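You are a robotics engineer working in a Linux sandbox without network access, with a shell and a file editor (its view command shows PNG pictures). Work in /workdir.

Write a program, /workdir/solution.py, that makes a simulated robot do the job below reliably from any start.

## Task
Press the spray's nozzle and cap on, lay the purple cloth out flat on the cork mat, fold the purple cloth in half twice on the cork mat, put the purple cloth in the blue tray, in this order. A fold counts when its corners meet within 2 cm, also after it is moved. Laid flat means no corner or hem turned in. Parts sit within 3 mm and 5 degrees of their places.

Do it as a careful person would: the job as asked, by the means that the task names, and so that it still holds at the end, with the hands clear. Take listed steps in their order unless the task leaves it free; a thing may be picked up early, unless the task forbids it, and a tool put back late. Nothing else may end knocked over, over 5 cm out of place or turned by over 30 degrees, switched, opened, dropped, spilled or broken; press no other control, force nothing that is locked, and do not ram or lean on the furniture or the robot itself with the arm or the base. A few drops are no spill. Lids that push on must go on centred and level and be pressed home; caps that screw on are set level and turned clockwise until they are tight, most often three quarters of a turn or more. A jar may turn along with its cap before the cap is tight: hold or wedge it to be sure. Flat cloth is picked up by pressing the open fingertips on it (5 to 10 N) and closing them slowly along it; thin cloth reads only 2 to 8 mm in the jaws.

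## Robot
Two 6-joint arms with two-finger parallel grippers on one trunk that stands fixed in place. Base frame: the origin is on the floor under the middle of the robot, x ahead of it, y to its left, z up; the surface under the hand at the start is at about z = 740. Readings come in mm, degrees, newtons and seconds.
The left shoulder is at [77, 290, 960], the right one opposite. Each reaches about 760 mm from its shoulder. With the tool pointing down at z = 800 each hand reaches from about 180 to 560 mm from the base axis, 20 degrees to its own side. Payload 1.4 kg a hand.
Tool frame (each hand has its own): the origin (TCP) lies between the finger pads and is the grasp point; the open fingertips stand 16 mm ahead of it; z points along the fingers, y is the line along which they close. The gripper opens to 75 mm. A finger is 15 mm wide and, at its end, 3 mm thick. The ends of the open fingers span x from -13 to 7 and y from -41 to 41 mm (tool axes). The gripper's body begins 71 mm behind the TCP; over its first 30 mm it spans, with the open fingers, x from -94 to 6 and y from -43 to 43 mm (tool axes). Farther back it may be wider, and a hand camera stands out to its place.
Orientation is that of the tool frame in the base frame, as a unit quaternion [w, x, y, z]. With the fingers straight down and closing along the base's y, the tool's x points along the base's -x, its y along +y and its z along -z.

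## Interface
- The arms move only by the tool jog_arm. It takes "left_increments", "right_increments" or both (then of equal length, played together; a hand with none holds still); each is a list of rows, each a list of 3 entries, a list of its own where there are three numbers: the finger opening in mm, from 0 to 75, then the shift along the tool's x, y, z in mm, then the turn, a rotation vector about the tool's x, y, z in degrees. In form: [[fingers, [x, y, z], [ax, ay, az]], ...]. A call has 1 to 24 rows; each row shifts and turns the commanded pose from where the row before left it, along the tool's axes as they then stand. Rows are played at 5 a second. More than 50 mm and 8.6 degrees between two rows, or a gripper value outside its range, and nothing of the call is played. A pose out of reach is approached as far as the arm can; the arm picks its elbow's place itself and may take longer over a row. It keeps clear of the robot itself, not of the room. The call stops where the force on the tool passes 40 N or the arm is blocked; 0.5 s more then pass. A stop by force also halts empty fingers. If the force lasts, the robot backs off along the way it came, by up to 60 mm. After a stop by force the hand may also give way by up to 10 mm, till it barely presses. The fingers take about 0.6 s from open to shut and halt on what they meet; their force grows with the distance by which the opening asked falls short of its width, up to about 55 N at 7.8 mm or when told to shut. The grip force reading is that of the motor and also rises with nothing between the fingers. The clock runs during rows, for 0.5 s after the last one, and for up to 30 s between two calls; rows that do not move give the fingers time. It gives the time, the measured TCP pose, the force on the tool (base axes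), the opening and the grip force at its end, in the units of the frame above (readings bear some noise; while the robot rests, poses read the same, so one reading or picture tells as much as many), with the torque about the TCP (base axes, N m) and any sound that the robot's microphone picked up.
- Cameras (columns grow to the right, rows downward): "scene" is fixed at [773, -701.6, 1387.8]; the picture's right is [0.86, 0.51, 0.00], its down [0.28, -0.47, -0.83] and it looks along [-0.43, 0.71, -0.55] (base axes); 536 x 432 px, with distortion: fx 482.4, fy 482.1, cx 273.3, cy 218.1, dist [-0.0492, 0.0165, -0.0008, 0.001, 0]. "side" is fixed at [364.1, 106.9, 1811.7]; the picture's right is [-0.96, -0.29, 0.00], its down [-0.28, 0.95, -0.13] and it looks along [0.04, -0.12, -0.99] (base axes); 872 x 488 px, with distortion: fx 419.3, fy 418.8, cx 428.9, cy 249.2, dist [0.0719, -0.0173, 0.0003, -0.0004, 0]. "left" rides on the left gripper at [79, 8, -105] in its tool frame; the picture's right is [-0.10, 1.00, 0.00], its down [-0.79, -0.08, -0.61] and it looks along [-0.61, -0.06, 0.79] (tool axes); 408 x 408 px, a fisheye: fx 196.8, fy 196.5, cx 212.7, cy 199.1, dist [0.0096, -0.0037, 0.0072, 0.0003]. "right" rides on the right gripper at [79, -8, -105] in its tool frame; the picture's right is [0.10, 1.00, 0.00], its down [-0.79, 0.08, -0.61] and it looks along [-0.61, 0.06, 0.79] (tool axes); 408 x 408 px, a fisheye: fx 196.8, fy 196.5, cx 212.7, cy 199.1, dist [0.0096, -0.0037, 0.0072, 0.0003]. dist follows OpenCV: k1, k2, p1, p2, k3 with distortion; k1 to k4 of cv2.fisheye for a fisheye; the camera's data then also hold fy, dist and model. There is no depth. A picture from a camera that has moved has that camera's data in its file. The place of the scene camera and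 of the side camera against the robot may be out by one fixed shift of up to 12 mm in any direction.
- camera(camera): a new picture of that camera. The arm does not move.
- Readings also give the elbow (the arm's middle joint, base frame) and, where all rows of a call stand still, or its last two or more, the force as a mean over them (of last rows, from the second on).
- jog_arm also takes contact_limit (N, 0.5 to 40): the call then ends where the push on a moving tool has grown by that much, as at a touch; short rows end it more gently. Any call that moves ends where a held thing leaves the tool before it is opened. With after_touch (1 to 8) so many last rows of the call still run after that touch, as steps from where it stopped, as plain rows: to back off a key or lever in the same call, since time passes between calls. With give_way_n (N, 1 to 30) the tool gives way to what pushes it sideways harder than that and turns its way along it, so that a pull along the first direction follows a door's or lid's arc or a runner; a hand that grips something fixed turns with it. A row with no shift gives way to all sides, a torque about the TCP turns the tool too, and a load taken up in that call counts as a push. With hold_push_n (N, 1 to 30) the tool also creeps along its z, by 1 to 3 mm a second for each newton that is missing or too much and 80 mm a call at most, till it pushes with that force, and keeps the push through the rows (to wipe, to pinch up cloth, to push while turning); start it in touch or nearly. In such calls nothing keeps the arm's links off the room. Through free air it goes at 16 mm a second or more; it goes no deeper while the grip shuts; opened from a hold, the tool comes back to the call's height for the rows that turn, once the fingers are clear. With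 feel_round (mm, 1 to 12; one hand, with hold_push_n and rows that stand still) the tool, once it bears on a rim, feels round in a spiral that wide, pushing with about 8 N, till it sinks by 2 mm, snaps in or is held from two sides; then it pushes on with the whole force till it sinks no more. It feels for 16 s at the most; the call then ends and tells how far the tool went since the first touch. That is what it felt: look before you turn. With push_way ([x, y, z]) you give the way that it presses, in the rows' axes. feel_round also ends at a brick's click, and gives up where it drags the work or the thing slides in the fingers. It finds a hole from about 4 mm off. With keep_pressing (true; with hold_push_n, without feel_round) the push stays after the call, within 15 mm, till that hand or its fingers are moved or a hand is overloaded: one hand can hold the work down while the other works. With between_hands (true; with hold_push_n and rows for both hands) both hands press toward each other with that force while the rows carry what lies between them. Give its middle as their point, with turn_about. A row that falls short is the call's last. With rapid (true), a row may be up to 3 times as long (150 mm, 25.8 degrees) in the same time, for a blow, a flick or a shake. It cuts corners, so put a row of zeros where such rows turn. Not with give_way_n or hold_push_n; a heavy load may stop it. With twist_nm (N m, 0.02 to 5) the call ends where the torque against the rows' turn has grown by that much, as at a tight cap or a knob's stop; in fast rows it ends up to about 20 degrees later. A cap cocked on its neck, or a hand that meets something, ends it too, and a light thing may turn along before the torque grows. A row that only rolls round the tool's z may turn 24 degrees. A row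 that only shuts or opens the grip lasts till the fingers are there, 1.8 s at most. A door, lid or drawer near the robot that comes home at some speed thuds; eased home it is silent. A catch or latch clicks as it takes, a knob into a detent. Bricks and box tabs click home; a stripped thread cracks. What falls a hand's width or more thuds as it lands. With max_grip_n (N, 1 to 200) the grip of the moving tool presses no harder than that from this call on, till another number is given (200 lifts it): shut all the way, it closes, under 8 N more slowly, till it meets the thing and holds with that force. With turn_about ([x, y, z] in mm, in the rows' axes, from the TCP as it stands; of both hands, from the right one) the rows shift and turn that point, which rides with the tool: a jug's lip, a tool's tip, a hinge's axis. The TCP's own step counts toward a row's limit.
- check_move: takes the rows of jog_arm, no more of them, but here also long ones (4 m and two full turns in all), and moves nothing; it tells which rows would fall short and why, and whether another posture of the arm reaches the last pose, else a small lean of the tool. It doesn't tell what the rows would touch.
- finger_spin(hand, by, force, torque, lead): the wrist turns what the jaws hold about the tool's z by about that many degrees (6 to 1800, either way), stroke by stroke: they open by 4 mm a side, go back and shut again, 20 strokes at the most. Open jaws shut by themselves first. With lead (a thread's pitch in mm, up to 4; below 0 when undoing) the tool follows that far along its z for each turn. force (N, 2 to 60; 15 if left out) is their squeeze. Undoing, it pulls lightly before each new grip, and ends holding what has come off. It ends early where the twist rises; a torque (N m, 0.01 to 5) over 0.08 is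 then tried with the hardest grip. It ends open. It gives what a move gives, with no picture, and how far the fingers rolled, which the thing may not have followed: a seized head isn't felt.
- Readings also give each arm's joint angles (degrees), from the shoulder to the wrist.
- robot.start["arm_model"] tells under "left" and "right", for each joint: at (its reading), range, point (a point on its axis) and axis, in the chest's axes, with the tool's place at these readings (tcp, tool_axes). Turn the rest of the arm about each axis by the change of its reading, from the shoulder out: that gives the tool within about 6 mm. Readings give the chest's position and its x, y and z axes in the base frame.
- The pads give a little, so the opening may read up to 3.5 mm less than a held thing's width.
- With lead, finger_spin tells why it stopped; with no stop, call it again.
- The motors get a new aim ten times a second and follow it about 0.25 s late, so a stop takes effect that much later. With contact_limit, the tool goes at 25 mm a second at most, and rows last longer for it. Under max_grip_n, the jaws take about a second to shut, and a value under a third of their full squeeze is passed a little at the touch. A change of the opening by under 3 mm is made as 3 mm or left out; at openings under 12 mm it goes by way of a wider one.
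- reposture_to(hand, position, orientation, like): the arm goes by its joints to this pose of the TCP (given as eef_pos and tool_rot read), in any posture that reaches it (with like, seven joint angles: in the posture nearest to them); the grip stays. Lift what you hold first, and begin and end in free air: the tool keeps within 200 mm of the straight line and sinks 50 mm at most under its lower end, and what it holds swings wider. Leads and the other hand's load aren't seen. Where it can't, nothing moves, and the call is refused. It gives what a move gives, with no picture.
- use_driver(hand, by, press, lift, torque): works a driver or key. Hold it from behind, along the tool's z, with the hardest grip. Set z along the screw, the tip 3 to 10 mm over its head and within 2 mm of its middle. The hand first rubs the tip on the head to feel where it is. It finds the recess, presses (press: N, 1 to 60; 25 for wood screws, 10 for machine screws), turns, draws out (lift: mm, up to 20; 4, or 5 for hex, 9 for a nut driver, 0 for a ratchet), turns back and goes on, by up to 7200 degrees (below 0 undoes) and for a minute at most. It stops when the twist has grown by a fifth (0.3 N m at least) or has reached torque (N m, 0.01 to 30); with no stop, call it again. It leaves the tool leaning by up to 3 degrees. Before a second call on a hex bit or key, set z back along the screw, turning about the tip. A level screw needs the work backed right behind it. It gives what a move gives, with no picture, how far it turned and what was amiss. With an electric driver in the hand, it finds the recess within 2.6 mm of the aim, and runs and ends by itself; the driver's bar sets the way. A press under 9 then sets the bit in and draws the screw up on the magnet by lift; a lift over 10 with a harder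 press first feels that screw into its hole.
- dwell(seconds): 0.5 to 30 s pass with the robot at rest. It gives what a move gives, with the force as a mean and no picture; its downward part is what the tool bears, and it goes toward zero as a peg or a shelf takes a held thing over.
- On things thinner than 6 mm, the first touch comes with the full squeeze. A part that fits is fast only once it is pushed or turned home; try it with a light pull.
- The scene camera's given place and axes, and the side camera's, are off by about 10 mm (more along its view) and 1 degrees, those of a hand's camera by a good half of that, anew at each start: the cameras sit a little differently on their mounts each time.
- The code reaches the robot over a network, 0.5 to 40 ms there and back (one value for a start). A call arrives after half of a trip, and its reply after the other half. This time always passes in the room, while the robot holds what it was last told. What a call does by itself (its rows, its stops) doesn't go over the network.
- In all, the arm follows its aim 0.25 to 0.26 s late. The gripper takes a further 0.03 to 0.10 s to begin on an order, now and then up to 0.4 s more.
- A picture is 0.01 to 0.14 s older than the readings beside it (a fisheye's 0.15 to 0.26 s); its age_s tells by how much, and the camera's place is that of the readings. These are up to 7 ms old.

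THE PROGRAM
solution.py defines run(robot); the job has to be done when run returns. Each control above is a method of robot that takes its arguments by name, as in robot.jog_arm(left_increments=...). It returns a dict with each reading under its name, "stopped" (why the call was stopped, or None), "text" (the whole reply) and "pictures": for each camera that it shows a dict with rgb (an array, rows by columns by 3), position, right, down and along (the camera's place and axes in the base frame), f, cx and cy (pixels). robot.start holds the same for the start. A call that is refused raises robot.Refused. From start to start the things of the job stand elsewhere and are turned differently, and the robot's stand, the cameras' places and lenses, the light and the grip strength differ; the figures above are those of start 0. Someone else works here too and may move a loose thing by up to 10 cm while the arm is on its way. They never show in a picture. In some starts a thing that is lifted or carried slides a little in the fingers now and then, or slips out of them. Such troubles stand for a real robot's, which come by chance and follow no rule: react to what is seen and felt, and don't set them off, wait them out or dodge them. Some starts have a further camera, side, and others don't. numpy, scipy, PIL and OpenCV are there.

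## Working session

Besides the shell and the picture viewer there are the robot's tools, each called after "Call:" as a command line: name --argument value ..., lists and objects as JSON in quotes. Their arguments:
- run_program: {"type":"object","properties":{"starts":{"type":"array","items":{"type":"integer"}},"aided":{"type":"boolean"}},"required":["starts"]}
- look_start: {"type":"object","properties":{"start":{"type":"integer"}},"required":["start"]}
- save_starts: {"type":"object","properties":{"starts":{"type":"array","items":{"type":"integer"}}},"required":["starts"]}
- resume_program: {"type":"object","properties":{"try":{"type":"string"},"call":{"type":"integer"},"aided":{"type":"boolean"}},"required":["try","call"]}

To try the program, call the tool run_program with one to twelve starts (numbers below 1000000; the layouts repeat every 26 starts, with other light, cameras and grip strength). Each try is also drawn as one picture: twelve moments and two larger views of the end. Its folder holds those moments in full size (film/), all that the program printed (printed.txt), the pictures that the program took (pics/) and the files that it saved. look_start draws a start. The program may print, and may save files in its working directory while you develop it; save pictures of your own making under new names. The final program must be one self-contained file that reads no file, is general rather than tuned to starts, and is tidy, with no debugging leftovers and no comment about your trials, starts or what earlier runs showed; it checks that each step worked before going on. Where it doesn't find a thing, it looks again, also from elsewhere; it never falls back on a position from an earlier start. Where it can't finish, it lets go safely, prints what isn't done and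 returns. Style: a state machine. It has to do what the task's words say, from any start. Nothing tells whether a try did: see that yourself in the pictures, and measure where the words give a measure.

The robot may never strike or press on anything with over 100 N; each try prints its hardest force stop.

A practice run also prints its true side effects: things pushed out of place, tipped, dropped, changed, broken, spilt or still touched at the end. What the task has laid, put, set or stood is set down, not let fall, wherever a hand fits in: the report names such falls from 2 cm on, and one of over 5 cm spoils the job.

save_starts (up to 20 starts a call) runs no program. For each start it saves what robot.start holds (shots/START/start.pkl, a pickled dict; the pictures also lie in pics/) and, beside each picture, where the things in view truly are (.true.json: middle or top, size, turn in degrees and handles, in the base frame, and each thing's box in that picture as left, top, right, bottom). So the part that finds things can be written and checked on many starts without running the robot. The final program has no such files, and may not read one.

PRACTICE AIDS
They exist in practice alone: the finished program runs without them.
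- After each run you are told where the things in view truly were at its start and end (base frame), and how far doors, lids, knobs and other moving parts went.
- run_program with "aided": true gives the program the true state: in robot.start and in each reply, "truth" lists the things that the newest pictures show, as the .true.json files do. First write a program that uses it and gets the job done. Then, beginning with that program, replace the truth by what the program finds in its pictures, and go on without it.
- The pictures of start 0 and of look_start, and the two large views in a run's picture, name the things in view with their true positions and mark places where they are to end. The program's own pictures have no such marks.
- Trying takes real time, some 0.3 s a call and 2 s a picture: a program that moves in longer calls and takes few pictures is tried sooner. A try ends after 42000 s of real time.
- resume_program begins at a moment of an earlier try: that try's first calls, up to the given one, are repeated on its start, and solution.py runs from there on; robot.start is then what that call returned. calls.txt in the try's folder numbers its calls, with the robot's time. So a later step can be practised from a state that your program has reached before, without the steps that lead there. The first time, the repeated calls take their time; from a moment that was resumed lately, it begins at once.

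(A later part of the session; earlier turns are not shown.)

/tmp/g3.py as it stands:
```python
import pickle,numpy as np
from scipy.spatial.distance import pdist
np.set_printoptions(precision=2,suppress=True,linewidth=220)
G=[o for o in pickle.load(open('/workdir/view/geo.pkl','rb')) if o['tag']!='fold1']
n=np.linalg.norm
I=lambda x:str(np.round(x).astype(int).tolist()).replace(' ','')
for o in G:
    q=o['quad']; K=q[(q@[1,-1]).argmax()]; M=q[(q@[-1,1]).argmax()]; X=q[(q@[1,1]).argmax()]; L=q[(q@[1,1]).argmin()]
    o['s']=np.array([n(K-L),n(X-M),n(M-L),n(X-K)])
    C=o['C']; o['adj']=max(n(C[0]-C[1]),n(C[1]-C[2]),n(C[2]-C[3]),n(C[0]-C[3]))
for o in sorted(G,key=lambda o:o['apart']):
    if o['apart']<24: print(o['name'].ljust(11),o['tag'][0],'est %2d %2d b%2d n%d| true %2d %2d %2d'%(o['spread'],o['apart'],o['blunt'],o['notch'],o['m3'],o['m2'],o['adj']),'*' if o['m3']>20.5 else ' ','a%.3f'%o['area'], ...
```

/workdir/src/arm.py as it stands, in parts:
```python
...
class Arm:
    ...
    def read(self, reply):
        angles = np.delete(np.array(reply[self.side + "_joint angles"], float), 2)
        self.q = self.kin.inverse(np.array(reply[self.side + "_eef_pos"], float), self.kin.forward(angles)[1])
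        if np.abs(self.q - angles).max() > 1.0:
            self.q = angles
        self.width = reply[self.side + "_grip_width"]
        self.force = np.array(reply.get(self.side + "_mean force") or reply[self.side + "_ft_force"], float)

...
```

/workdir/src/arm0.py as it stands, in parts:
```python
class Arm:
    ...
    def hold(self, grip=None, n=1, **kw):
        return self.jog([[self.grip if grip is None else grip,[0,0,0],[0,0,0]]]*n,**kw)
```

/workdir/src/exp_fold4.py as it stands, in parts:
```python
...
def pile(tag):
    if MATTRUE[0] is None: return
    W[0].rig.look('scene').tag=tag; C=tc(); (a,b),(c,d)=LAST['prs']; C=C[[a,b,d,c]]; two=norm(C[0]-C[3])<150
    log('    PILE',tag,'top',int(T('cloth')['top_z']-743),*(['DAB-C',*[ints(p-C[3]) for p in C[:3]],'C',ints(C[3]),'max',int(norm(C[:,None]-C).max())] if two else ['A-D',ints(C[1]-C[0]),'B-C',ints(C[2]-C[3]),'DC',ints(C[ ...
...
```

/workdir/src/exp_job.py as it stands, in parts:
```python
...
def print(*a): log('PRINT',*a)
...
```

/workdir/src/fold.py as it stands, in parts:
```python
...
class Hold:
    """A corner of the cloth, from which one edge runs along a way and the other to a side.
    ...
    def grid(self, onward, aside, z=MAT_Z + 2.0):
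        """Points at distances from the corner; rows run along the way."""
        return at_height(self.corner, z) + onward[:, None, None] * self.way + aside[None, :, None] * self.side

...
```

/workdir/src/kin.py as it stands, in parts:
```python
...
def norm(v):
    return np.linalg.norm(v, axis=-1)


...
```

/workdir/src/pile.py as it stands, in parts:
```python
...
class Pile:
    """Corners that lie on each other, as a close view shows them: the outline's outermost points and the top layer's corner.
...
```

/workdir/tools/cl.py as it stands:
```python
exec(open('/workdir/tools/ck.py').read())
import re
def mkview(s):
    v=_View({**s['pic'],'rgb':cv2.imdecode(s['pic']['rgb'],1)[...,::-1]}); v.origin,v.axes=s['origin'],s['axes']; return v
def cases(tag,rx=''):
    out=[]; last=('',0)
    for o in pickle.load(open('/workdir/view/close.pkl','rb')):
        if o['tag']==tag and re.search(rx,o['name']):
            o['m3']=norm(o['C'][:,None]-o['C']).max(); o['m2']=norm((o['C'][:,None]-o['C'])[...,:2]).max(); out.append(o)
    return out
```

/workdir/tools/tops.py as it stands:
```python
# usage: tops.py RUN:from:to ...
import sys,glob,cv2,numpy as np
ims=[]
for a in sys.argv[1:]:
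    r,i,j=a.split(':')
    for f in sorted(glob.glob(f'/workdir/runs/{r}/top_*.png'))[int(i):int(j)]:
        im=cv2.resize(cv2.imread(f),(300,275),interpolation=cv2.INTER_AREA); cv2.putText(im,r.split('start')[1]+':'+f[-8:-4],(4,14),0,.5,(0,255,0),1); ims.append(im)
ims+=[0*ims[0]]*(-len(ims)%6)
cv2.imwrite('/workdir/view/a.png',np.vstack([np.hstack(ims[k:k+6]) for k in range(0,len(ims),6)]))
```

```bash
cd /workdir && cat tools/p2.py; grep -n "APART" runs/142_start{36,43,26,42,41}/dev.txt | cut -c10-80
```

```text
exec(open('/workdir/tools/cl.py').read())
src=open('/workdir/src/pile.py').read().replace("        self.spread = pdist(points).max()\n","        self.spread = pdist(points).max(); self.points=np.array(points); self.blunt=blunt; self.notch=notch.max(); self.rim=rim; self.edges=edges; self.grid=grid\n")
exec(src)
class Q: pass
K={o['name']:o for t in('fold2','tray') for o in cases(t)}
ims=[]
for nm in sys.argv[1:]:
    o=K[nm]
    if 'mount' in o and len(o['mount'])==4 and np.ndim(o['mount'][0])==1: h=Hold(*o['mount'][:3],0.); v=mkview(o['views'][0])
    else: q=Q(); q.corners=o['quad']; q.ways=np.roll(q.corners,-1,0)-q.corners; h=Hold.on(q,along(90.),along(180.),0.); v=mkview(o['views'][1])
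    p=Pile(v,h,750.); g=p.grid[20:110,20:110]
    s=np.log(v.sample(v.image.sum(-1),g)+.05); m=np.median(s[40:,40:]); im=np.clip(128+(s-m)*450,0,255).astype(np.uint8)
    im=cv2.cvtColor(cv2.resize(im,None,fx=3,fy=3,interpolation=cv2.INTER_CUBIC),cv2.COLOR_GRAY2BGR)
    P=lambda c:tuple(np.int32((np.array(c[:2])[::-1]-19.5)*3).tolist())
    for r in p.rim: cv2.circle(im,P(r),1,(0,255,255),-1)
    for r in p.points: cv2.circle(im,P(r),3,(0,255,0),1)
    for c,n in zip(o['C'],'DABC'):
        u=np.array([h.way,h.side])@(c-p.grid[0,0]); cv2.circle(im,P(u),2,(0,0,255),-1); cv2.putText(im,n+str(int(c[2]-743)),P(u),0,.4,(0,0,255),1)
    cv2.putText(im,f"{nm} {o['m3']:.0f} s{p.spread:.0f} a{p.apart:.0f} b{p.blunt:.0f} n{p.notch:.1f}",(3,262),0,.42,(255,255,0),1); ims.append(im)
ims+=[0*ims[0]]*(-len(ims)%6)
cv2.imwrite('/workdir/view/a.png',np.vstack([np.hstack(ims[k:k+6]) for k in range(0,len(ims),6)]))
start36/dev.txt:263:[448]    APART1 -45.0 35
start36/dev.txt:328:[570]    APART1 -45.0 30
start36/dev.txt:388:[683]    APART1 -45.0 27
start36/dev.txt:448:[797]    APART1 -45.0 17
start36/dev.txt:450:[800]    APART1 45.0 17
start36/dev.txt:471:[831]    APART [40,41,41]
start36/dev.txt:535:[965]    APART1 -45.0 14
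start36/dev.txt:537:[968]    APART1 45.0 16
start43/dev.txt:235:[398]    APART1 -45.0 5
start43/dev.txt:237:[401]    APART1 45.0 14
start43/dev.txt:275:[473]    APART [10,12,19]
start43/dev.txt:293:[508]    APART [11,13,34]
start43/dev.txt:362:[650]    APART1 -45.0 24
start43/dev.txt:442:[817]    APART1 -45.0 9
start43/dev.txt:444:[820]    APART1 45.0 17
start43/dev.txt:465:[851]    APART [13,15,15]
start43/dev.txt:483:[886]    APART [13,15,21]
start26/dev.txt:271:[470]    APART1 -45.0 11
start26/dev.txt:273:[473]    APART1 45.0 54
start26/dev.txt:346:[621]    APART1 -45.0 8
start26/dev.txt:348:[624]    APART1 45.0 43
start42/dev.txt:231:[414]    APART1 -45.0 7
start42/dev.txt:233:[417]    APART1 45.0 11
start42/dev.txt:254:[448]    APART [47,48,48]
start42/dev.txt:393:[748]    APART1 -45.0 21
start42/dev.txt:463:[889]    APART1 -45.0 13
start42/dev.txt:465:[892]    APART1 45.0 16
start42/dev.txt:486:[923]    APART [28,29,29]
start41/dev.txt:258:[468]    APART1 -45.0 10
start41/dev.txt:260:[471]    APART1 45.0 30
start41/dev.txt:333:[608]    APART1 -45.0 23
start41/dev.txt:449:[853]    APART1 -45.0 21
```

```bash
cd /workdir && sed -i "s/for t in('fold2','tray') for o in cases(t)}/for t in('fold2','tray','fold1') for o in cases(t)}/" tools/p2.py && tools/py tools/p2.py 142/36:448 142/36:683 142/43:650 142/32:391 142/42:923 142/42:448 142/31:446 142/47:657 142/32:965 142/45:514 142/29:406 142/45:569
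```

```text
(no output)
```

View /workdir/view/a.png

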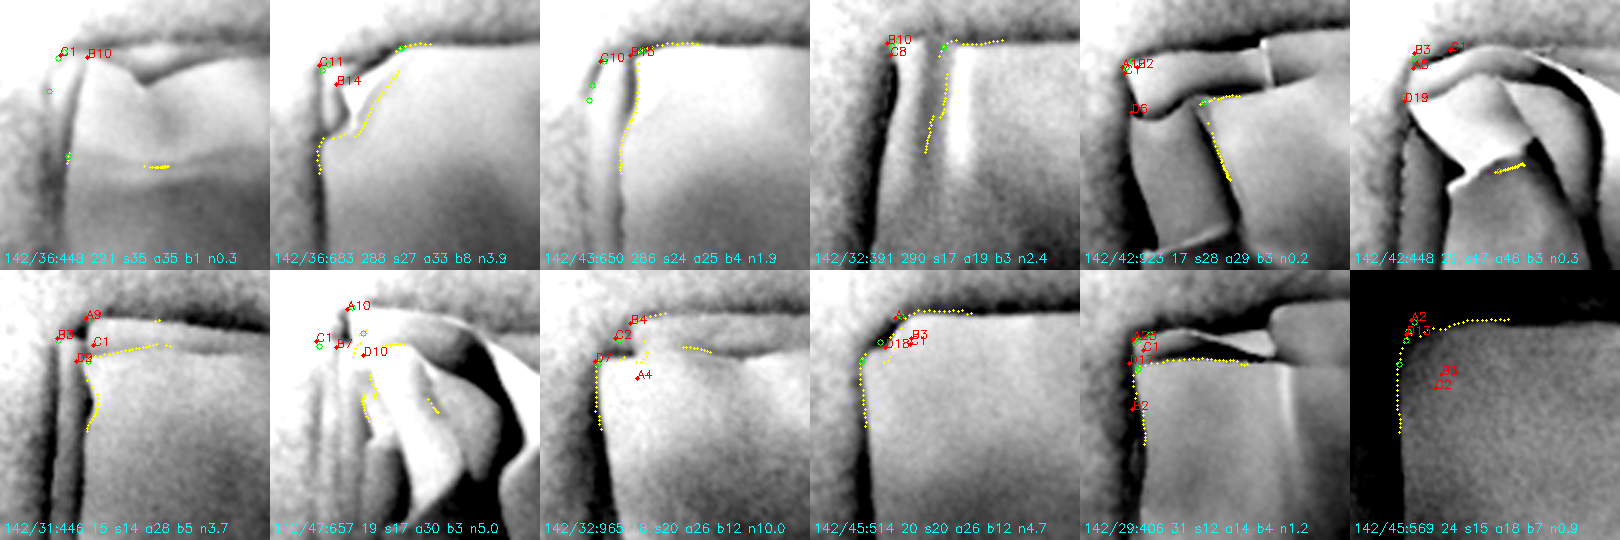

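```bash
cd /workdir && sed -e "s/if o\['apart'\]<24:/if o['spread']<20 and o['notch']>3:/" /tmp/g3.py > /tmp/g4.py && python3 /tmp/g4.py; tools/py tools/tops.py 142_start45:7:19 2>&1 | tail -2; cp view/a.png view/b.png;  tools/py tools/tops.py 142_start26:10:22 2>&1 | tail -2
```

```text
141/64:809  f est 18 20 b 5 n3| true 27 27 27 * a0.245 [145,142,148,155] [[3,14,17],[0,9,6],[27,14,3],[11,1,1]] top [2,17]
139/3:722   f est 18 20 b 3 n3| true 26 26 18 * a0.256 [147,149,157,151] [[16,1,8],[10,18,10],[5,25,10],[3,13,13]] top [16,2]
139/3:788   t est 17 21 b 2 n3| true 26 26 21 * a0.258 [148,146,162,150] [[7,0,6],[0,20,9],[-4,24,9],[-5,8,12]] top [9,0]
141/72:436  t est 10 22 b 8 n5| true 18 16 18   a0.256 [146,159,160,141] [[8,4,15],[-3,4,3],[0,19,7],[-1,18,6]] top [10,5]
140/66:956  f est 10 22 b15 n3| true 23 16 23 * a0.260 [147,148,158,157] [[12,20,24],[1,11,10],[15,20,9],[5,15,2]] top [9,19]
119/9:445   f est 12 22 b14 n3| true 20 16 20 * a0.254 [145,141,159,157] [[12,15,20],[3,1,9],[4,12,1],[6,11,1]] top [9,13]
141/72:380  f est  9 22 b11 n5| true 19 18 19   a0.259 [148,141,166,153] [[13,4,15],[3,4,1],[6,19,8],[4,20,8]] top [13,8]
141/76:455  f est 16 24 b11 n3| true 22 18 22 * a0.251 [146,145,153,153] [[13,17,18],[10,0,7],[1,16,4],[2,8,1]] top [12,18]
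119/9:422   f est 12 24 b13 n5| true 23 18 23 * a0.252 [145,141,156,157] [[15,15,22],[2,1,12],[4,11,2],[5,9,1]] top [12,12]
139/1:550   f est 16 25 b 1 n3| true 29 26 29 * a0.256 [149,151,147,157] [[19,0,2],[2,21,14],[15,16,12],[4,1,8]] top [20,2]
139/1:522   f est 16 25 b 1 n3| true 27 24 27 * a0.255 [147,151,148,156] [[18,1,4],[2,20,17],[15,17,12],[5,2,9]] top [20,3]
142/32:965  f est 19 26 b12 n9| true 18 18 18   a0.256 [153,149,153,149] [[15,3,7],[21,17,4],[2,15,4],[7,10,2]] top [8,11]
142/45:514  f est 19 26 b12 n4| true 19 10 19   a0.266 [139,156,162,160] [[10,10,18],[1,13,1],[7,18,3],[9,18,1]] top [9,8]
141/56:572  f est 16 27 b 2 n5| true 26 25 23 * a0.269 [160,152,151,157] [[17,2,8],[4,7,7],[27,7,2],[30,6,1]] top [19,5]
142/31:421  f est 13 27 b11 n4| true 14 14 14   a0.254 [154,147,149,152] [[15,10,8],[1,14,9],[7,3,3],[10,16,1]] top [12,17]
142/31:446  f est 14 28 b 4 n3| true 14 14 14   a0.254 [156,143,151,153] [[15,10,9],[1,13,9],[7,4,3],[10,16,1]] top [15,14]
142/47:657  f est 17 30 b 2 n4| true 18 16 18   a0.235 [142,139,148,150] [[13,16,10],[-2,10,10],[10,7,7],[8,0,1]] top [6,16]
119/4:825   f est 17 31 b13 n6| true 25 24 25 * a0.262 [153,142,164,154] [[23,18,18],[0,9,16],[4,27,15],[3,19,2]] top [16,16]
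142/31:401  f est 14 32 b 5 n4| true 17 17 17   a0.253 [153,147,149,153] [[18,12,12],[1,14,10],[7,3,3],[10,16,1]] top [16,17]
139/23:268  f est 15 38 b 5 n20| true 23 14 23 * a0.253 [147,149,152,152] [[16,3,20],[11,3,7],[2,6,11],[2,7,1]] top [17,8]
```

View /workdir/view/b.png

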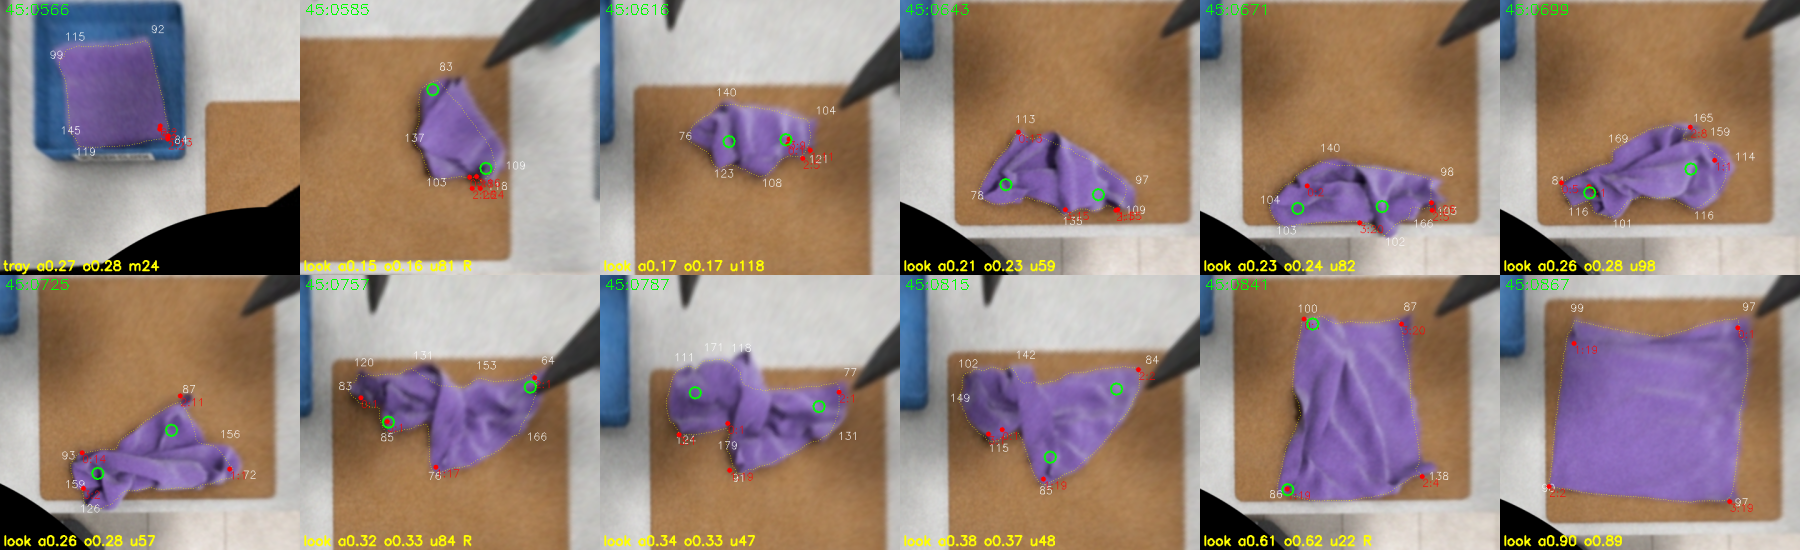

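View /workdir/view/a.png

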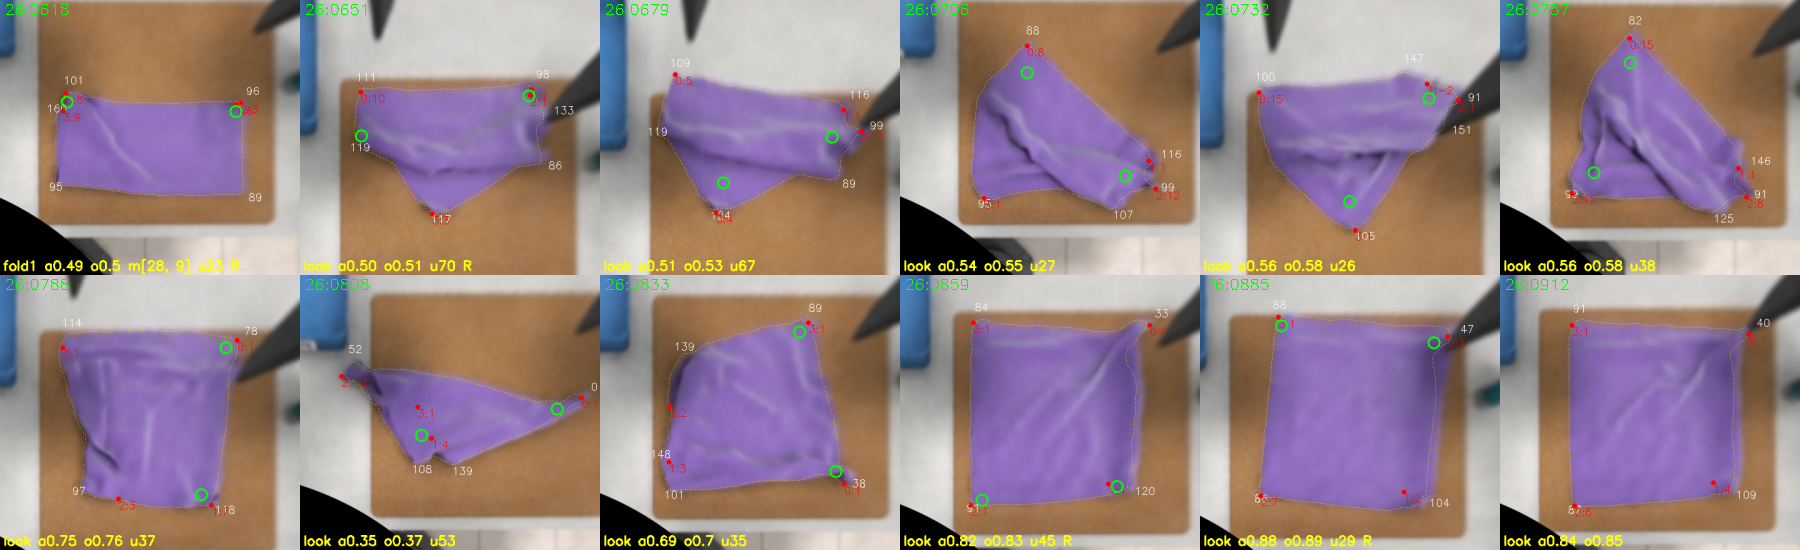

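```bash
cd /workdir && cat > /tmp/o1.py <<'EOF'
import re,glob,sys
for want in ('open_strip','open_square'):
  R=[]
  for r in '137 138 139 140 141 142'.split():
    for d in sorted(glob.glob(f'/workdir/runs/{r}_*')):
      state='';cur=None;n=0;open_=None
      for l in open(d+'/dev.txt'):
        w=l.split()
        if 'MISS1' in l: m1=re.findall(r"'(\[[^']*)'",l)
        if 'STATE' in l:
            prev,state=state,w[2]
            if state in('spread_cloth','fetch_cloth') and open_: open_['n']+=1
            if state=='fold_first' and open_: open_['done']=1; open_=None
            if state==want: cur=open_=dict(run=d.split('/')[-1],w=[],n=0,done=0,a=-1,t=0,prev=prev[6:],m1=m1 if want=='open_strip' else ''); R.append(cur)
        if cur and state==want and w[1]=='pinch': cur['w']=[float(x) for x in re.findall(r"\], ([\d.]+),",l)]
        if cur and state==want and w[1]=='repinch': cur['w'].append(float(w[3]))
        if cur and state==want and w[1]=='tension': cur['t']=w[3]
        if cur and 'TRUE look' in l: cur['a']=float(w[3]); cur['s']=re.search(r'sides (\[[^\]]*\])',l)[1]; cur=None
  print(want)
  for c in sorted(R,key=lambda c:c['a']):
    if c['w'] and c['a']>0: print(' ',c['run'],c['prev'],c['w'],c['t'],c['a'],c['s'].replace('.',''),'n',c['n'],'+'*(1-c['done']),*c['m1'])
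EOF
python3 /tmp/o1.py
```

```text
open_strip
  139_start18 first [2.9, 3.2] 232 0.42 [ 51 263  38 250] n 4 + [23,35,0] [-15,-12,-19]
  140_start72 first [2.8, 3.4] 222 0.43 [258  43 261  25] n 4  [-31,13,-2] [-7,-12,-7]
  140_start66 first [0.0, 2.5, 2.4] 210 0.46 [188 192  16 276] n 8  [9,1,-7] [0,1,-2]
  141_start91 first [0.0, 2.2, 2.7] 216 0.48 [272  23 202 240] n 5  [-10,5,1] [17,-2,-3]
  140_start64 first [2.4, 1.8] 226 0.49 [ 17 241 238 262] n 3  [-8,19,6] [1,-14,-7]
  141_start70 first [2.2, 2.4] 235 0.49 [259 229 281  12] n 8  [26,6,-7] [32,-4,-27]
  139_start21 first [2.7, 2.3] 237 0.5 [236 187 276  30] n 2  [14,13,-13] [2,9,2]
  139_start23 first [2.6, 5.9] 229 0.5 [284  26 221 150] n 4  [9,4,-1] [-22,-10,0]
  140_start76 first [2.3, 2.3] 225 0.5 [ 11 281 237 258] n 5 + [10,-1,-1] [-1,1,-5]
  141_start56 first [2.4, 2.8] 233 0.5 [261 249 284  17] n 2 + [6,8,-11] [18,-5,-16]
  139_start6 first [2.6, 2.3] 235 0.51 [206 194 284  18] n 3  [15,12,-12] [5,2,-14]
  141_start54 first [1.8, 0.0, 2.4] 224 0.51 [267  20 206 216] n 4  [3,15,4] [22,-14,-8]
  141_start59 first [2.3, 6.6] 231 0.52 [192 223  30 285] n 2  [-3,1,-12] [-21,-13,7]
  139_start5 first [2.6, 0.0, 3.0] 226 0.53 [274 250 261  26] n 6  [11,0,-7] [10,-15,-2]
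  141_start60 first [2.6, 2.2] 223 0.53 [251 253  29 286] n 5  [8,11,-13] [-7,0,-2]
  141_start63 first [7.0, 2.3] 240 0.53 [ 11 286 249 266] n 4  [1,6,-1] [1,-1,-2]
  141_start60 first [3.3, 1.5] 246 0.54 [ 20 284 234 224] n 2  [-5,17,-8] [11,1,2]
  139_start10 first [2.6, 2.6] 238 0.55 [247 246 284  17] n 2 + [8,13,-4] [24,3,-12]
  139_start17 first [2.7, 0.0, 1.8] 219 0.55 [ 28 269 221 241] n 5  [-17,15,0] [4,-8,-11]
  141_start63 first [2.9, 2.3] 237 0.55 [256 257  22 288] n 3 + [13,3,-7] [8,3,7]
  139_start21 first [2.7, 2.0] 240 0.56 [  9 293 216 222] n 3  [3,1,-10] [2,-5,1]
  139_start21 first [2.3, 2.3] 236 0.56 [222 224 283  29] n 1  [14,14,-12] [7,-1,0]
  139_start3 first [2.0, 2.2] 235 0.56 [ 20 273 233 204] n 5  [-11,19,-3] [5,3,-1]
  139_start3 first [2.5, 0.0, 2.5] 220 0.56 [256 269 287  13] n 1  [-3,0,3] [8,6,-1]
  139_start3 first [2.2, 2.2] 238 0.58 [281  19 258 259] n 1  [8,19,-10] [-7,1,-8]
  139_start6 first [2.9, 1.8] 240 0.79 [281 201 285 199] n 1  [15,4,-11] [51,-10,-15]
  140_start60 first [2.6, 3.0] 234 0.82 [211 266 212 285] n 3  [29,18,1] [21,7,-8]
  140_start59 first [2.3, 3.1] 235 0.83 [193 283 236 267] n 1  [-12,12,-23] [70,-3,4]
  139_start13 first [2.6, 2.0] 225 0.84 [290 271 229 289] n 2  [1,6,1] [-4,-3,-7]
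  140_start72 first [2.5, 2.2] 229 0.85 [283 215 291 230] n 1  [25,6,-7] [16,-6,-5]
  139_start0 first [2.9, 2.3] 221 0.86 [268 260 254 264] n 1 + [-17,14,11] [12,-10,-7]
  140_start60 first [2.2, 2.2] 235 0.87 [283 244 268 261] n 3  [-4,15,-10] [7,1,-5]
  140_start64 first [2.4, 2.4] 212 0.87 [258 241 274 271] n 1  [-23,8,-7] [-23,-16,-25]
  141_start78 first [2.2, 3.2] 230 0.87 [292 257 260 271] n 1  [9,19,-10] [15,-5,-14]
  139_start0 first [3.0, 2.1] 215 0.89 [238 284 263 252] n 6  [-27,16,-6] [-11,-14,-12]
  141_start72 first [2.8, 1.9] 220 0.9 [271 293 277 278] n 1  [-2,2,-2] [-2,-7,-13]
  141_start63 first [2.9, 1.7] 246 0.92 [263 295 261 273] n 1  [-4,1,-3] [0,-4,-2]
  141_start67 first [2.6, 2.4] 214 0.92 [247 279 284 241] n 6 + [-6,-2,-18] [-22,-1,-16]
  141_start63 first [2.6, 1.7] 231 0.93 [255 271 291 293] n 1  [-25,13,4] [15,-9,-14]
  141_start67 first [2.3, 1.8] 233 0.93 [283 255 292 293] n 2  [-1,9,-3] [20,-7,-14]
  140_start54 first [1.8, 2.4] 229 0.94 [276 285 271 295] n 1  [-14,16,-2] [-35,-6,6]
  140_start72 first [0.0, 1.9, 1.9] 213 0.94 [294 277 289 281] n 1  [-47,14,0] [-9,6,-14]
  140_start72 first [1.9, 2.2] 234 0.94 [264 243 288 269] n 2 + [-35,9,2] [-5,1,-16]
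  141_start60 first [2.6, 1.9] 220 0.95 [260 258 280 290] n 4 + [-20,5,-11] [-17,-7,-1]
  139_start0 first [2.1, 2.1] 232 0.96 [272 282 266 279] n 3  [12,13,-18] [-25,-8,1]
  139_start21 first [2.7, 2.0] 231 0.96 [277 280 287 285] n 0  [9,4,13] [21,-10,-9]
  140_start64 first [8.4, 2.1] 232 0.96 [266 287 280 292] n 0  [-20,6,-1] [18,-6,-5]
  141_start54 first [2.1, 2.8] 226 0.96 [287 284 289 288] n 10  [-1,5,-1] [1,-6,-2]
  141_start72 first [1.9, 2.8] 226 0.96 [280 269 289 288] n 2  [-14,16,-2] [-5,7,-7]
  139_start13 first [2.3, 2.9] 229 0.97 [263 275 289 282] n 1  [12,18,-10] [-7,-10,-15]
  140_start60 first [2.6, 2.2] 234 0.97 [272 264 278 277] n 5  [-34,-5,-2] [12,-4,-7]
open_square
  142_start45 tray [7.5] 0 0.16 [25 13 23 11] n 15 
  139_start13 tray [5.5] 0 0.19 [37 31 11 14] n 8 
  141_start60 second [4.4] 0 0.2 [22 22  5 30] n 4 
  140_start60 second [3.3] 0 0.22 [43 15 33 23] n 3 +
  139_start17 tray [3.2] 0 0.23 [ 75  23 151  91] n 2 +
  141_start64 tray [3.6] 0 0.24 [31 16 17 54] n 3 +
  142_start27 tray [2.0] 0 0.24 [106 181 156  45] n 4 
  142_start39 tray [8.2] 0 0.24 [ 5 14 25 16] n 8 
  141_start67 second [3.5] 0 0.25 [40 10 55 19] n 5 
  142_start36 second [5.0] 0 0.25 [216 237  15  12] n 3 
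  140_start76 tray [3.9] 0 0.26 [184 167  15   8] n 3 
  141_start76 second [3.5] 0 0.26 [249 225  30  21] n 4 
  142_start47 tray [3.5] 0 0.26 [41 84 49 10] n 4 +
  141_start56 tray [3.7] 0 0.27 [40 73 27 71] n 3 
  141_start76 second [4.7] 0 0.27 [262 273   4  13] n 6 +
  139_start1 tray [2.7] 0 0.28 [157 116  78  40] n 4 
  139_start17 second [4.0] 0 0.28 [249 264  21  24] n 3 
  140_start59 second [3.5] 0 0.28 [262 265  12  25] n 9 
  140_start54 second [4.2] 0 0.32 [243  20 199  25] n 3 +
  140_start76 tray [3.1] 0 0.32 [ 17 150  39 201] n 5 
  139_start18 tray [3.9] 0 0.33 [276 237  14  59] n 2 
  140_start59 second [7.0] 0 0.34 [271  17 198  93] n 4 
  140_start61 tray [8.4] 0 0.34 [208  33 221  31] n 2 
  142_start29 second [2.8] 0 0.34 [ 81 294  17 226] n 3 
  142_start43 tray [2.4] 0 0.34 [252  35 201  49] n 3 
  139_start10 second [2.9] 0 0.35 [103 262 281  96] n 5 
  139_start21 second [3.1] 0 0.35 [234  32 203  40] n 3 +
  140_start72 tray [3.4] 0 0.35 [213  11 206  16] n 5 
  141_start64 second [4.2] 0 0.35 [259 107 130  55] n 2 
  142_start43 tray [3.1] 0 0.35 [172  21 193  39] n 4 +
  140_start60 second [2.6] 0 0.36 [250 205  24  66] n 4 
  141_start72 second [4.7] 0 0.36 [213  37 259  17] n 4 
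  142_start32 tray [2.7] 0 0.36 [131 218 170 234] n 7 
  142_start47 tray [3.2] 0 0.36 [230  34 263   8] n 2 
  139_start18 second [3.4] 0 0.37 [248  34 258  21] n 3 
  139_start23 second [4.0] 0 0.37 [ 41 223   7 265] n 2 
  139_start5 second [4.1] 0 0.37 [ 26 246  39 234] n 1 +
  140_start56 second [3.5] 0 0.37 [254  48 143  89] n 21 +
  141_start78 tray [3.5] 0 0.37 [240  52 182  58] n 3 
  142_start29 tray [8.1] 0 0.37 [223  33 245  16] n 3 
  142_start42 second [4.2] 0 0.37 [229  32 208  32] n 9 
  139_start23 second [3.1] 0 0.38 [ 21 282  18 276] n 5 
  140_start66 second [3.6] 0 0.38 [ 26 272  15 262] n 1 
  140_start66 second [2.7] 0 0.38 [ 34 277  20 262] n 6 
  141_start59 second [3.5] 0 0.38 [  4 262  28 239] n 5 
  141_start91 second [7.0] 0 0.38 [ 28 246  19 220] n 4 
  142_start32 tray [2.7] 0 0.38 [211 120 192 168] n 1 +
  142_start39 second [2.4] 0 0.38 [283  95 115 265] n 5 
  142_start42 second [4.8] 0 0.38 [235  25 282  28] n 2 +
  140_start74 second [2.7] 0 0.39 [ 15 272  37 232] n 23 +
  141_start59 second [1.6] 0 0.39 [271  84 188 180] n 5 
  142_start32 tray [3.5] 0 0.39 [ 24 210  21 183] n 3 
  139_start3 second [3.9] 0 0.4 [ 69 175  38 269] n 1 
  140_start61 second [2.7] 0 0.4 [263 166 159 245] n 2 
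  140_start64 second [3.6] 0 0.4 [223  52 245  19] n 4 
  141_start76 second [2.7] 0 0.4 [ 28 259  81 227] n 1 
  142_start29 tray [3.4] 0 0.4 [ 10 192  40 196] n 4 
  139_start6 second [4.9] 0 0.41 [264  15 262  43] n 6 
  140_start54 second [3.1] 0 0.41 [153 254 248 177] n 14 
  140_start61 second [3.5] 0 0.41 [ 21 283  38 261] n 7 
  141_start72 tray [3.1] 0 0.41 [ 61 147  62 261] n 4 
  141_start91 second [3.1] 0 0.41 [234  24 278  38] n 1 
  142_start31 second [3.0] 0 0.41 [228 211 210 235] n 2 
  139_start6 second [2.9] 0 0.42 [287  23 271  36] n 4 +
  141_start64 second [2.4] 0 0.42 [162 283 266 132] n 2 
  141_start59 tray [2.0] 0 0.43 [179 183 206 120] n 2 
  141_start64 second [3.3] 0 0.44 [241 161 199 219] n 3 
  141_start78 second [8.6] 0 0.44 [226 119 280 138] n 11 
  140_start64 second [2.4] 0 0.46 [162 252 177 216] n 4 
  139_start18 second [3.0] 0 0.5 [242 156 185 245] n 3 
  140_start61 tray [2.5] 0 0.51 [198 163 175 187] n 2 
  139_start3 tray [2.5] 0 0.59 [291 281 220 267] n 1 
  142_start31 tray [3.2] 0 0.59 [146 156 215 213] n 2 
```

```bash
cd /workdir && cat tools/cl.py | head -30; cat > /tmp/c1.py <<'EOF'
exec(open('/workdir/tools/cl.py').read())
import re
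src=open('/workdir/src/pile.py').read().replace("        self.spread = pdist(points).max()\n","        self.spread = pdist(points).max(); self.pts=grid[0,0]+np.array(points)@[hold.way,hold.side]\n")
exec(src)
I=lambda x:str(np.round(x).astype(int).tolist()).replace(' ','')
R=[]
for o in cases('fold1'):
    if not o['name'].startswith(('141','142')): continue
    r,n=o['name'].split(':'); d='/workdir/runs/'+r.replace('/','_start')
    g=[eval(l.split('GOALS')[1]) for l in open(d+'/dev.txt') if 'GOALS' in l and int(l[1:l.index(']')])<=int(n)][-1]
    G=np.array(g[1][:2]); h=Hold(*o['mount'][:3],0.); p=Pile(mkview(o['views'][0]),h,750.)
    B,C=o['C'][2,:2],o['C'][3,:2]
    R.append((norm(B-C),o['name'],I(B-C),'G-C',I(G-C),'top-B',I(p.top[:2]-B),'spread',round(p.spread),'top-G',I(p.top[:2]-G),round(norm(p.top[:2]-G))))
for r in sorted(R): print('%3d'%r[0],*r[1:])
EOF
tools/py /tmp/c1.py
```

```text
exec(open('/workdir/tools/ck.py').read())
import re
def mkview(s):
    v=_View({**s['pic'],'rgb':cv2.imdecode(s['pic']['rgb'],1)[...,::-1]}); v.origin,v.axes=s['origin'],s['axes']; return v
def cases(tag,rx=''):
    out=[]; last=('',0)
    for o in pickle.load(open('/workdir/view/close.pkl','rb')):
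        if o['tag']==tag and re.search(rx,o['name']):
            o['m3']=norm(o['C'][:,None]-o['C']).max(); o['m2']=norm((o['C'][:,None]-o['C'])[...,:2]).max(); out.append(o)
    return out
  1 142/39:417 [-1,1] G-C [4,5] top-B [-1,0] spread 2 top-G [-6,-4] 7
  2 141/91:287 [-2,0] G-C [5,5] top-B [-2,0] spread 6 top-G [-9,-4] 10
  2 141/64:609 [-1,2] G-C [5,7] top-B [-4,3] spread 6 top-G [-10,-1] 10
  2 142/45:480 [1,-2] G-C [4,5] top-B [0,0] spread 3 top-G [-3,-7] 8
  2 141/59:437 [2,2] G-C [5,1] top-B [0,0] spread 7 top-G [-3,1] 3
  2 141/56:267 [-2,2] G-C [7,3] top-B [-2,-2] spread 7 top-G [-10,-3] 11
  3 141/72:325 [3,0] G-C [8,-1] top-B [-3,-1] spread 6 top-G [-8,0] 8
  3 142/27:968 [1,3] G-C [1,1] top-B [0,2] spread 7 top-G [0,3] 3
  3 141/91:848 [-3,2] G-C [6,5] top-B [-1,0] spread 14 top-G [-10,-3] 10
  3 141/63:560 [0,4] G-C [2,1] top-B [-35,-2] spread 35 top-G [-37,1] 37
  4 142/26:470 [-1,4] G-C [1,0] top-B [-10,-4] spread 11 top-G [-12,1] 12
  4 142/32:391 [1,-4] G-C [-8,0] top-B [-19,1] spread 17 top-G [-11,-3] 11
  4 142/32:911 [-4,-2] G-C [8,5] top-B [-2,-1] spread 9 top-G [-14,-8] 16
  4 141/56:517 [-2,-4] G-C [3,0] top-B [-3,0] spread 8 top-G [-9,-4] 10
  5 142/43:817 [-3,-4] G-C [4,2] top-B [-3,0] spread 9 top-G [-9,-5] 11
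  5 141/67:434 [0,5] G-C [3,0] top-B [-3,1] spread 16 top-G [-6,6] 9
  5 142/31:739 [3,4] G-C [9,12] top-B [0,2] spread 14 top-G [-5,-6] 8
  5 142/43:398 [5,1] G-C [6,1] top-B [-2,1] spread 5 top-G [-2,2] 3
  5 141/76:709 [-5,1] G-C [5,2] top-B [-4,1] spread 17 top-G [-14,0] 14
  5 141/78:683 [-5,2] G-C [-1,2] top-B [-1,-2] spread 6 top-G [-5,-1] 5
  6 142/42:414 [6,-1] G-C [8,7] top-B [-1,0] spread 7 top-G [-4,-7] 8
  6 141/54:242 [-1,6] G-C [-1,0] top-B [-1,1] spread 8 top-G [-1,7] 7
  6 142/39:985 [-6,-1] G-C [-5,0] top-B [-2,3] spread 7 top-G [-3,2] 4
  6 142/39:655 [-5,-4] G-C [1,0] top-B [-3,2] spread 8 top-G [-9,-2] 9
  6 142/29:572 [-6,3] G-C [5,6] top-B [0,3] spread 8 top-G [-12,1] 12
  6 142/31:367 [6,-3] G-C [5,1] top-B [-1,2] spread 5 top-G [0,-2] 2
  6 141/78:918 [-7,0] G-C [0,1] top-B [0,-1] spread 7 top-G [-7,-2] 7
  6 141/78:930 [-7,0] G-C [0,1] top-B [0,-1] spread 8 top-G [-6,-2] 7
  6 141/78:942 [-7,0] G-C [0,1] top-B [0,0] spread 9 top-G [-7,-1] 7
  6 141/78:954 [-7,0] G-C [0,1] top-B [0,0] spread 7 top-G [-6,-1] 7
  6 141/78:966 [-7,0] G-C [0,1] top-B [-1,1] spread 9 top-G [-7,0] 7
  7 142/29:1039 [-7,1] G-C [1,2] top-B [-3,2] spread 10 top-G [-12,1] 12
  7 141/76:185 [7,2] G-C [4,2] top-B [-8,-2] spread 7 top-G [-5,-3] 5
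  7 142/47:813 [-7,-3] G-C [-9,-3] top-B [-3,0] spread 13 top-G [-1,0] 1
  7 141/59:179 [3,7] G-C [7,-1] top-B [-2,2] spread 10 top-G [-6,9] 11
  7 142/36:965 [-7,3] G-C [3,3] top-B [-1,4] spread 14 top-G [-11,4] 12
  7 141/64:443 [6,5] G-C [7,1] top-B [-2,3] spread 11 top-G [-3,8] 8
  8 142/32:601 [4,7] G-C [4,6] top-B [-2,-1] spread 11 top-G [-3,0] 3
  8 141/60:332 [-8,-2] G-C [1,0] top-B [-1,0] spread 9 top-G [-11,-2] 11
  8 142/36:683 [-6,6] G-C [0,3] top-B [-21,-13] spread 27 top-G [-27,-10] 28
  8 142/26:621 [-3,8] G-C [0,3] top-B [-6,-4] spread 8 top-G [-9,1] 9
  8 141/63:947 [-8,-3] G-C [0,-7] top-B [-4,-2] spread 25 top-G [-11,2] 12
  8 141/72:840 [5,-7] G-C [6,1] top-B [-1,2] spread 4 top-G [-2,-5] 6
  8 142/36:448 [-9,0] G-C [3,2] top-B [4,33] spread 35 top-G [-9,31] 32
  9 142/29:372 [-9,2] G-C [1,1] top-B [-8,-7] spread 17 top-G [-18,-5] 19
  9 141/76:420 [-9,-2] G-C [-6,3] top-B [-4,0] spread 13 top-G [-7,-5] 9
  9 142/27:499 [-5,8] G-C [0,1] top-B [-6,-2] spread 13 top-G [-12,5] 13
  9 142/42:889 [-9,-3] G-C [-5,1] top-B [-5,1] spread 13 top-G [-9,-3] 10
  9 141/78:298 [-9,3] G-C [-10,6] top-B [-3,-1] spread 11 top-G [-2,-4] 4
  9 141/64:268 [-6,8] G-C [4,8] top-B [4,7] spread 15 top-G [-6,7] 9
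 10 142/43:650 [-10,-2] G-C [5,4] top-B [-4,-2] spread 24 top-G [-19,-7] 20
 10 142/29:803 [5,-9] G-C [9,-6] top-B [-3,0] spread 18 top-G [-7,-2] 7
 11 142/47:623 [-11,0] G-C [-3,1] top-B [-3,-1] spread 13 top-G [-11,-2] 11
 11 142/41:468 [-2,11] G-C [6,5] top-B [-4,-2] spread 10 top-G [-12,4] 13
 12 141/91:730 [-7,10] G-C [3,5] top-B [-3,-11] spread 9 top-G [-12,-6] 13
 12 142/31:548 [4,12] G-C [-7,8] top-B [-2,1] spread 14 top-G [9,5] 11
 13 141/54:829 [-13,2] G-C [0,-2] top-B [0,-7] spread 17 top-G [-13,-3] 14
 13 141/72:968 [-13,-5] G-C [0,0] top-B [-4,0] spread 16 top-G [-16,-5] 17
 14 142/36:570 [6,13] G-C [5,3] top-B [0,0] spread 30 top-G [1,10] 10
 15 141/70:516 [-11,11] G-C [-6,1] top-B [-6,-8] spread 17 top-G [-11,1] 11
 15 141/70:528 [-11,11] G-C [-6,1] top-B [-6,-8] spread 17 top-G [-11,2] 11
 15 141/70:540 [-11,11] G-C [-6,1] top-B [-6,-10] spread 17 top-G [-11,0] 11
 15 141/70:552 [-11,11] G-C [-6,1] top-B [-6,-10] spread 17 top-G [-11,0] 11
 15 141/70:564 [-11,11] G-C [-6,1] top-B [-6,-9] spread 16 top-G [-10,1] 10
 15 141/70:576 [-11,11] G-C [-6,1] top-B [-6,-9] spread 16 top-G [-11,1] 11
 15 141/70:588 [-11,11] G-C [-6,1] top-B [-6,-9] spread 16 top-G [-11,1] 11
 15 141/70:600 [-11,11] G-C [-6,1] top-B [-6,-10] spread 17 top-G [-11,0] 11
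 15 141/70:612 [-11,11] G-C [-6,1] top-B [-6,-9] spread 16 top-G [-11,1] 11
 15 141/70:624 [-11,11] G-C [-6,1] top-B [-6,-9] spread 16 top-G [-10,1] 10
 15 141/70:636 [-11,11] G-C [-6,1] top-B [-6,-10] spread 17 top-G [-11,0] 11
 15 141/70:648 [-11,11] G-C [-6,1] top-B [-5,-8] spread 16 top-G [-10,1] 10
 15 141/70:660 [-11,11] G-C [-6,1] top-B [-7,-9] spread 17 top-G [-11,1] 11
 15 141/70:672 [-11,11] G-C [-6,1] top-B [-7,-10] spread 17 top-G [-12,0] 12
 15 141/70:684 [-11,11] G-C [-6,1] top-B [-7,-9] spread 17 top-G [-11,1] 11
 15 141/70:696 [-11,11] G-C [-6,1] top-B [-6,-10] spread 17 top-G [-11,0] 11
 15 141/70:708 [-11,11] G-C [-6,1] top-B [-6,-10] spread 17 top-G [-11,0] 11
 15 141/70:720 [-11,11] G-C [-6,1] top-B [-6,-10] spread 17 top-G [-11,0] 11
 15 141/70:732 [-11,11] G-C [-6,1] top-B [-7,-9] spread 18 top-G [-12,0] 12
 15 141/70:744 [-11,11] G-C [-6,1] top-B [-6,-10] spread 17 top-G [-11,0] 11
 15 141/70:756 [-11,11] G-C [-6,1] top-B [-6,-10] spread 17 top-G [-11,0] 11
 15 141/70:768 [-11,11] G-C [-6,1] top-B [-6,-9] spread 17 top-G [-11,1] 11
 15 141/70:780 [-11,11] G-C [-6,1] top-B [-7,-9] spread 17 top-G [-12,0] 12
 15 141/70:792 [-11,11] G-C [-6,1] top-B [-7,-9] spread 17 top-G [-11,1] 11
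 15 141/70:804 [-11,11] G-C [-6,1] top-B [-6,-10] spread 17 top-G [-11,0] 11
 15 141/70:816 [-11,11] G-C [-6,1] top-B [-7,-9] spread 17 top-G [-11,1] 11
 15 141/70:828 [-11,11] G-C [-6,1] top-B [-6,-9] spread 16 top-G [-11,1] 11
 15 141/70:840 [-11,11] G-C [-6,1] top-B [-7,-9] spread 17 top-G [-11,1] 11
 15 141/70:852 [-11,11] G-C [-6,1] top-B [-7,-8] spread 17 top-G [-11,1] 11
 15 141/70:864 [-11,11] G-C [-6,1] top-B [-6,-9] spread 17 top-G [-11,0] 11
 15 141/70:876 [-11,11] G-C [-6,1] top-B [-6,-9] spread 17 top-G [-11,0] 11
 15 141/70:888 [-11,11] G-C [-6,1] top-B [-6,-7] spread 17 top-G [-11,3] 11
 15 141/70:900 [-11,11] G-C [-6,1] top-B [-6,-9] spread 16 top-G [-11,1] 11
 15 141/70:912 [-11,11] G-C [-6,1] top-B [-6,-9] spread 16 top-G [-11,1] 11
 15 141/70:924 [-11,11] G-C [-6,1] top-B [-6,-10] spread 17 top-G [-11,0] 11
 15 141/70:936 [-11,11] G-C [-6,1] top-B [-6,-10] spread 17 top-G [-11,0] 11
 15 141/70:948 [-11,11] G-C [-6,1] top-B [-6,-9] spread 17 top-G [-11,0] 11
 15 142/36:797 [12,10] G-C [0,3] top-B [-3,1] spread 17 top-G [10,8] 12
 17 141/59:819 [15,-8] G-C [18,-5] top-B [-1,1] spread 4 top-G [-5,-2] 5
 17 141/91:508 [-17,2] G-C [-1,3] top-B [-5,-7] spread 31 top-G [-21,-7] 22
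 17 141/63:851 [-15,9] G-C [3,4] top-B [-2,-11] spread 20 top-G [-20,-6] 21
 18 142/41:853 [-16,9] G-C [1,1] top-B [-6,-11] spread 21 top-G [-23,-4] 23
 18 141/60:787 [17,7] G-C [-3,0] top-B [1,2] spread 33 top-G [21,9] 23
 18 142/42:748 [-17,7] G-C [-7,1] top-B [-4,-9] spread 21 top-G [-14,-3] 14
 18 141/56:890 [-18,5] G-C [-3,1] top-B [0,-12] spread 23 top-G [-15,-9] 18
 18 142/41:608 [8,17] G-C [4,5] top-B [-4,-5] spread 23 top-G [0,7] 7
 22 141/67:729 [22,1] G-C [22,-3] top-B [-8,-1] spread 49 top-G [-8,3] 8
 24 141/64:753 [-17,18] G-C [-5,3] top-B [-1,-11] spread 18 top-G [-14,4] 14
 27 142/47:505 [24,13] G-C [-5,0] top-B [-3,-2] spread 25 top-G [27,11] 29
 35 142/31:812 [30,19] G-C [11,11] top-B [-1,-1] spread 33 top-G [18,7] 20
 36 141/72:613 [-36,-3] G-C [-20,-5] top-B [34,3] spread 3 top-G [18,5] 18
```

```bash
cd /workdir && df -h /workdir | tail -1; du -sh runs/142_start26 runs; ls runs/142_start26; du -sh runs/142_start26/*/ ; cat > /tmp/par.py <<'EOF'
import re,os
parts='kin view calib arm plan parts spray clothsee cloth fold pile job main'.split()
src=''.join(open(f'/workdir/src/{p}.py').read() for p in parts); G={}
os.chdir('/tmp'); exec(src+''.join(open(f'/workdir/src/{p}.py').read() for p in 'dev exp_base exp_job exp_fold3 exp_fold4 exp_fold5'.split()),G)
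for k in dict.fromkeys(re.findall(r'''PAR\[['"](\w+)['"]\]''',src)): print(k,'=',G['PAR'][k])
EOF
tools/py /tmp/par.py; head -30 src/kin.py
```

```text
/dev/vda        252G   13G   69G  16% /
70M	runs/142_start26
11G	runs
calls.pkl
calls.txt
dev.txt
film
film.png
pics
printed.txt
shots.pkl
solution.py
top_0326.png
top_0341.png
top_0373.png
top_0410.png
top_0439.png
top_0467.png
top_0500.png
top_0536.png
top_0564.png
top_0590.png
top_0618.png
top_0651.png
top_0679.png
top_0706.png
top_0732.png
top_0757.png
top_0788.png
top_0808.png
top_0833.png
top_0859.png
top_0885.png
top_0912.png
top_0928.png
top_0936.png
top_0964.png
2.3M	runs/142_start26/film/
54M	runs/142_start26/pics/
edge = 430.0
ease = -9.0
depth0 = 21.0
again = 60.0
prof = [(24.0, 75.0), (7.0, 32.0), (0.0, 12.0)]
fall0 = (22.0, (9.0, 5.0), 20.0)
pushes = (7.0, 20.0)
dip2 = 1.6
leads = ((2.0, 0.0), (3.0, 4.0))
slack = (0.0, 8.0, 16.0)
two = 1.95
more2 = 2.0
back1 = -2.0
out1 = (-2.0, 3.0)
lift1 = 310.0
arc1 = ([(0.04, 35.0), (0.22, 70.0), (0.46, 112.0), (0.66, 92.0)], [(0.8, 60.0), (0.92, 28.0)])
down1 = [(0.76, 68.0, 0.0), (0.9, 34.0, 15.0), (1.0, 11.0, 15.0)]
fall1 = (22.0, (9.0, 5.0), 24.0)
lean2 = 40.0
arc2 = [(20, 65, 0.97, -5, 5, -5), (45, 90, 0.97, -20, 10, -10), (70, 75, 0.98, -35, 15, -15), (90, 58, 0.98, -45, 20, -15), (110, 50, 0.98, -45, 25, -15), (130, 46, 0.98, -35, 30, -15), (150, 42, 0.98, -22, 35, -15), (168, 32, 0.99, -8, 40, -15), (180, 15, 1.0, 0, 40, -15)]
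fall2 = (18.0, (12.0, 8.0), 26.0)
lead3 = 3.0
track = [(-185, -228, 26), (-128, -140, 52), (-60, -38, 52), (-10, 33, 42), (20, 74, 30)]
yaws = ((-200.0, -20.0, 70.0), (-60.0, -22.0, 0.0))
parts = (-130.0, -10.0)
fall3 = (16.0, (0.0, 5.0))
k = 4.0
floor = 0.015
near = 45.0
fan = (20.0, 45.0, 70.0, 79.0)
seed = 40.0
notch = 3.0
h7 = 14.0
in7 = 3.0
n7 = 2
push7 = 5.0
depth1 = 21.0
patience = 9000.0
rakefrom = 0.0
short = 162.0
long = 14.0
meet1 = 17.0
rakestrip = True
inset2 = 16.0
depth2 = 21.0
quarter = 195.0
meet = 18.0
nearly = 22.0
allow = 8.0
import itertools
import re

import cv2
import numpy as np
from scipy import ndimage
from scipy.spatial.distance import pdist
from scipy.optimize import least_squares
from scipy.spatial.transform import Rotation

# ---------------------------------------------------------------- geometry

UP = np.array([0.0, 0.0, 1.0])
TOOL_DOWN = np.diag([-1.0, 1.0, -1.0])


def vec(*values):
    return np.array(values, float)


def norm(v):
    return np.linalg.norm(v, axis=-1)


def unit(v):
    return np.asarray(v, float) / np.maximum(norm(v), 1e-9)[..., None]


def wrap(degrees):
    return (degrees + 180.0) % 360.0 - 180.0
```

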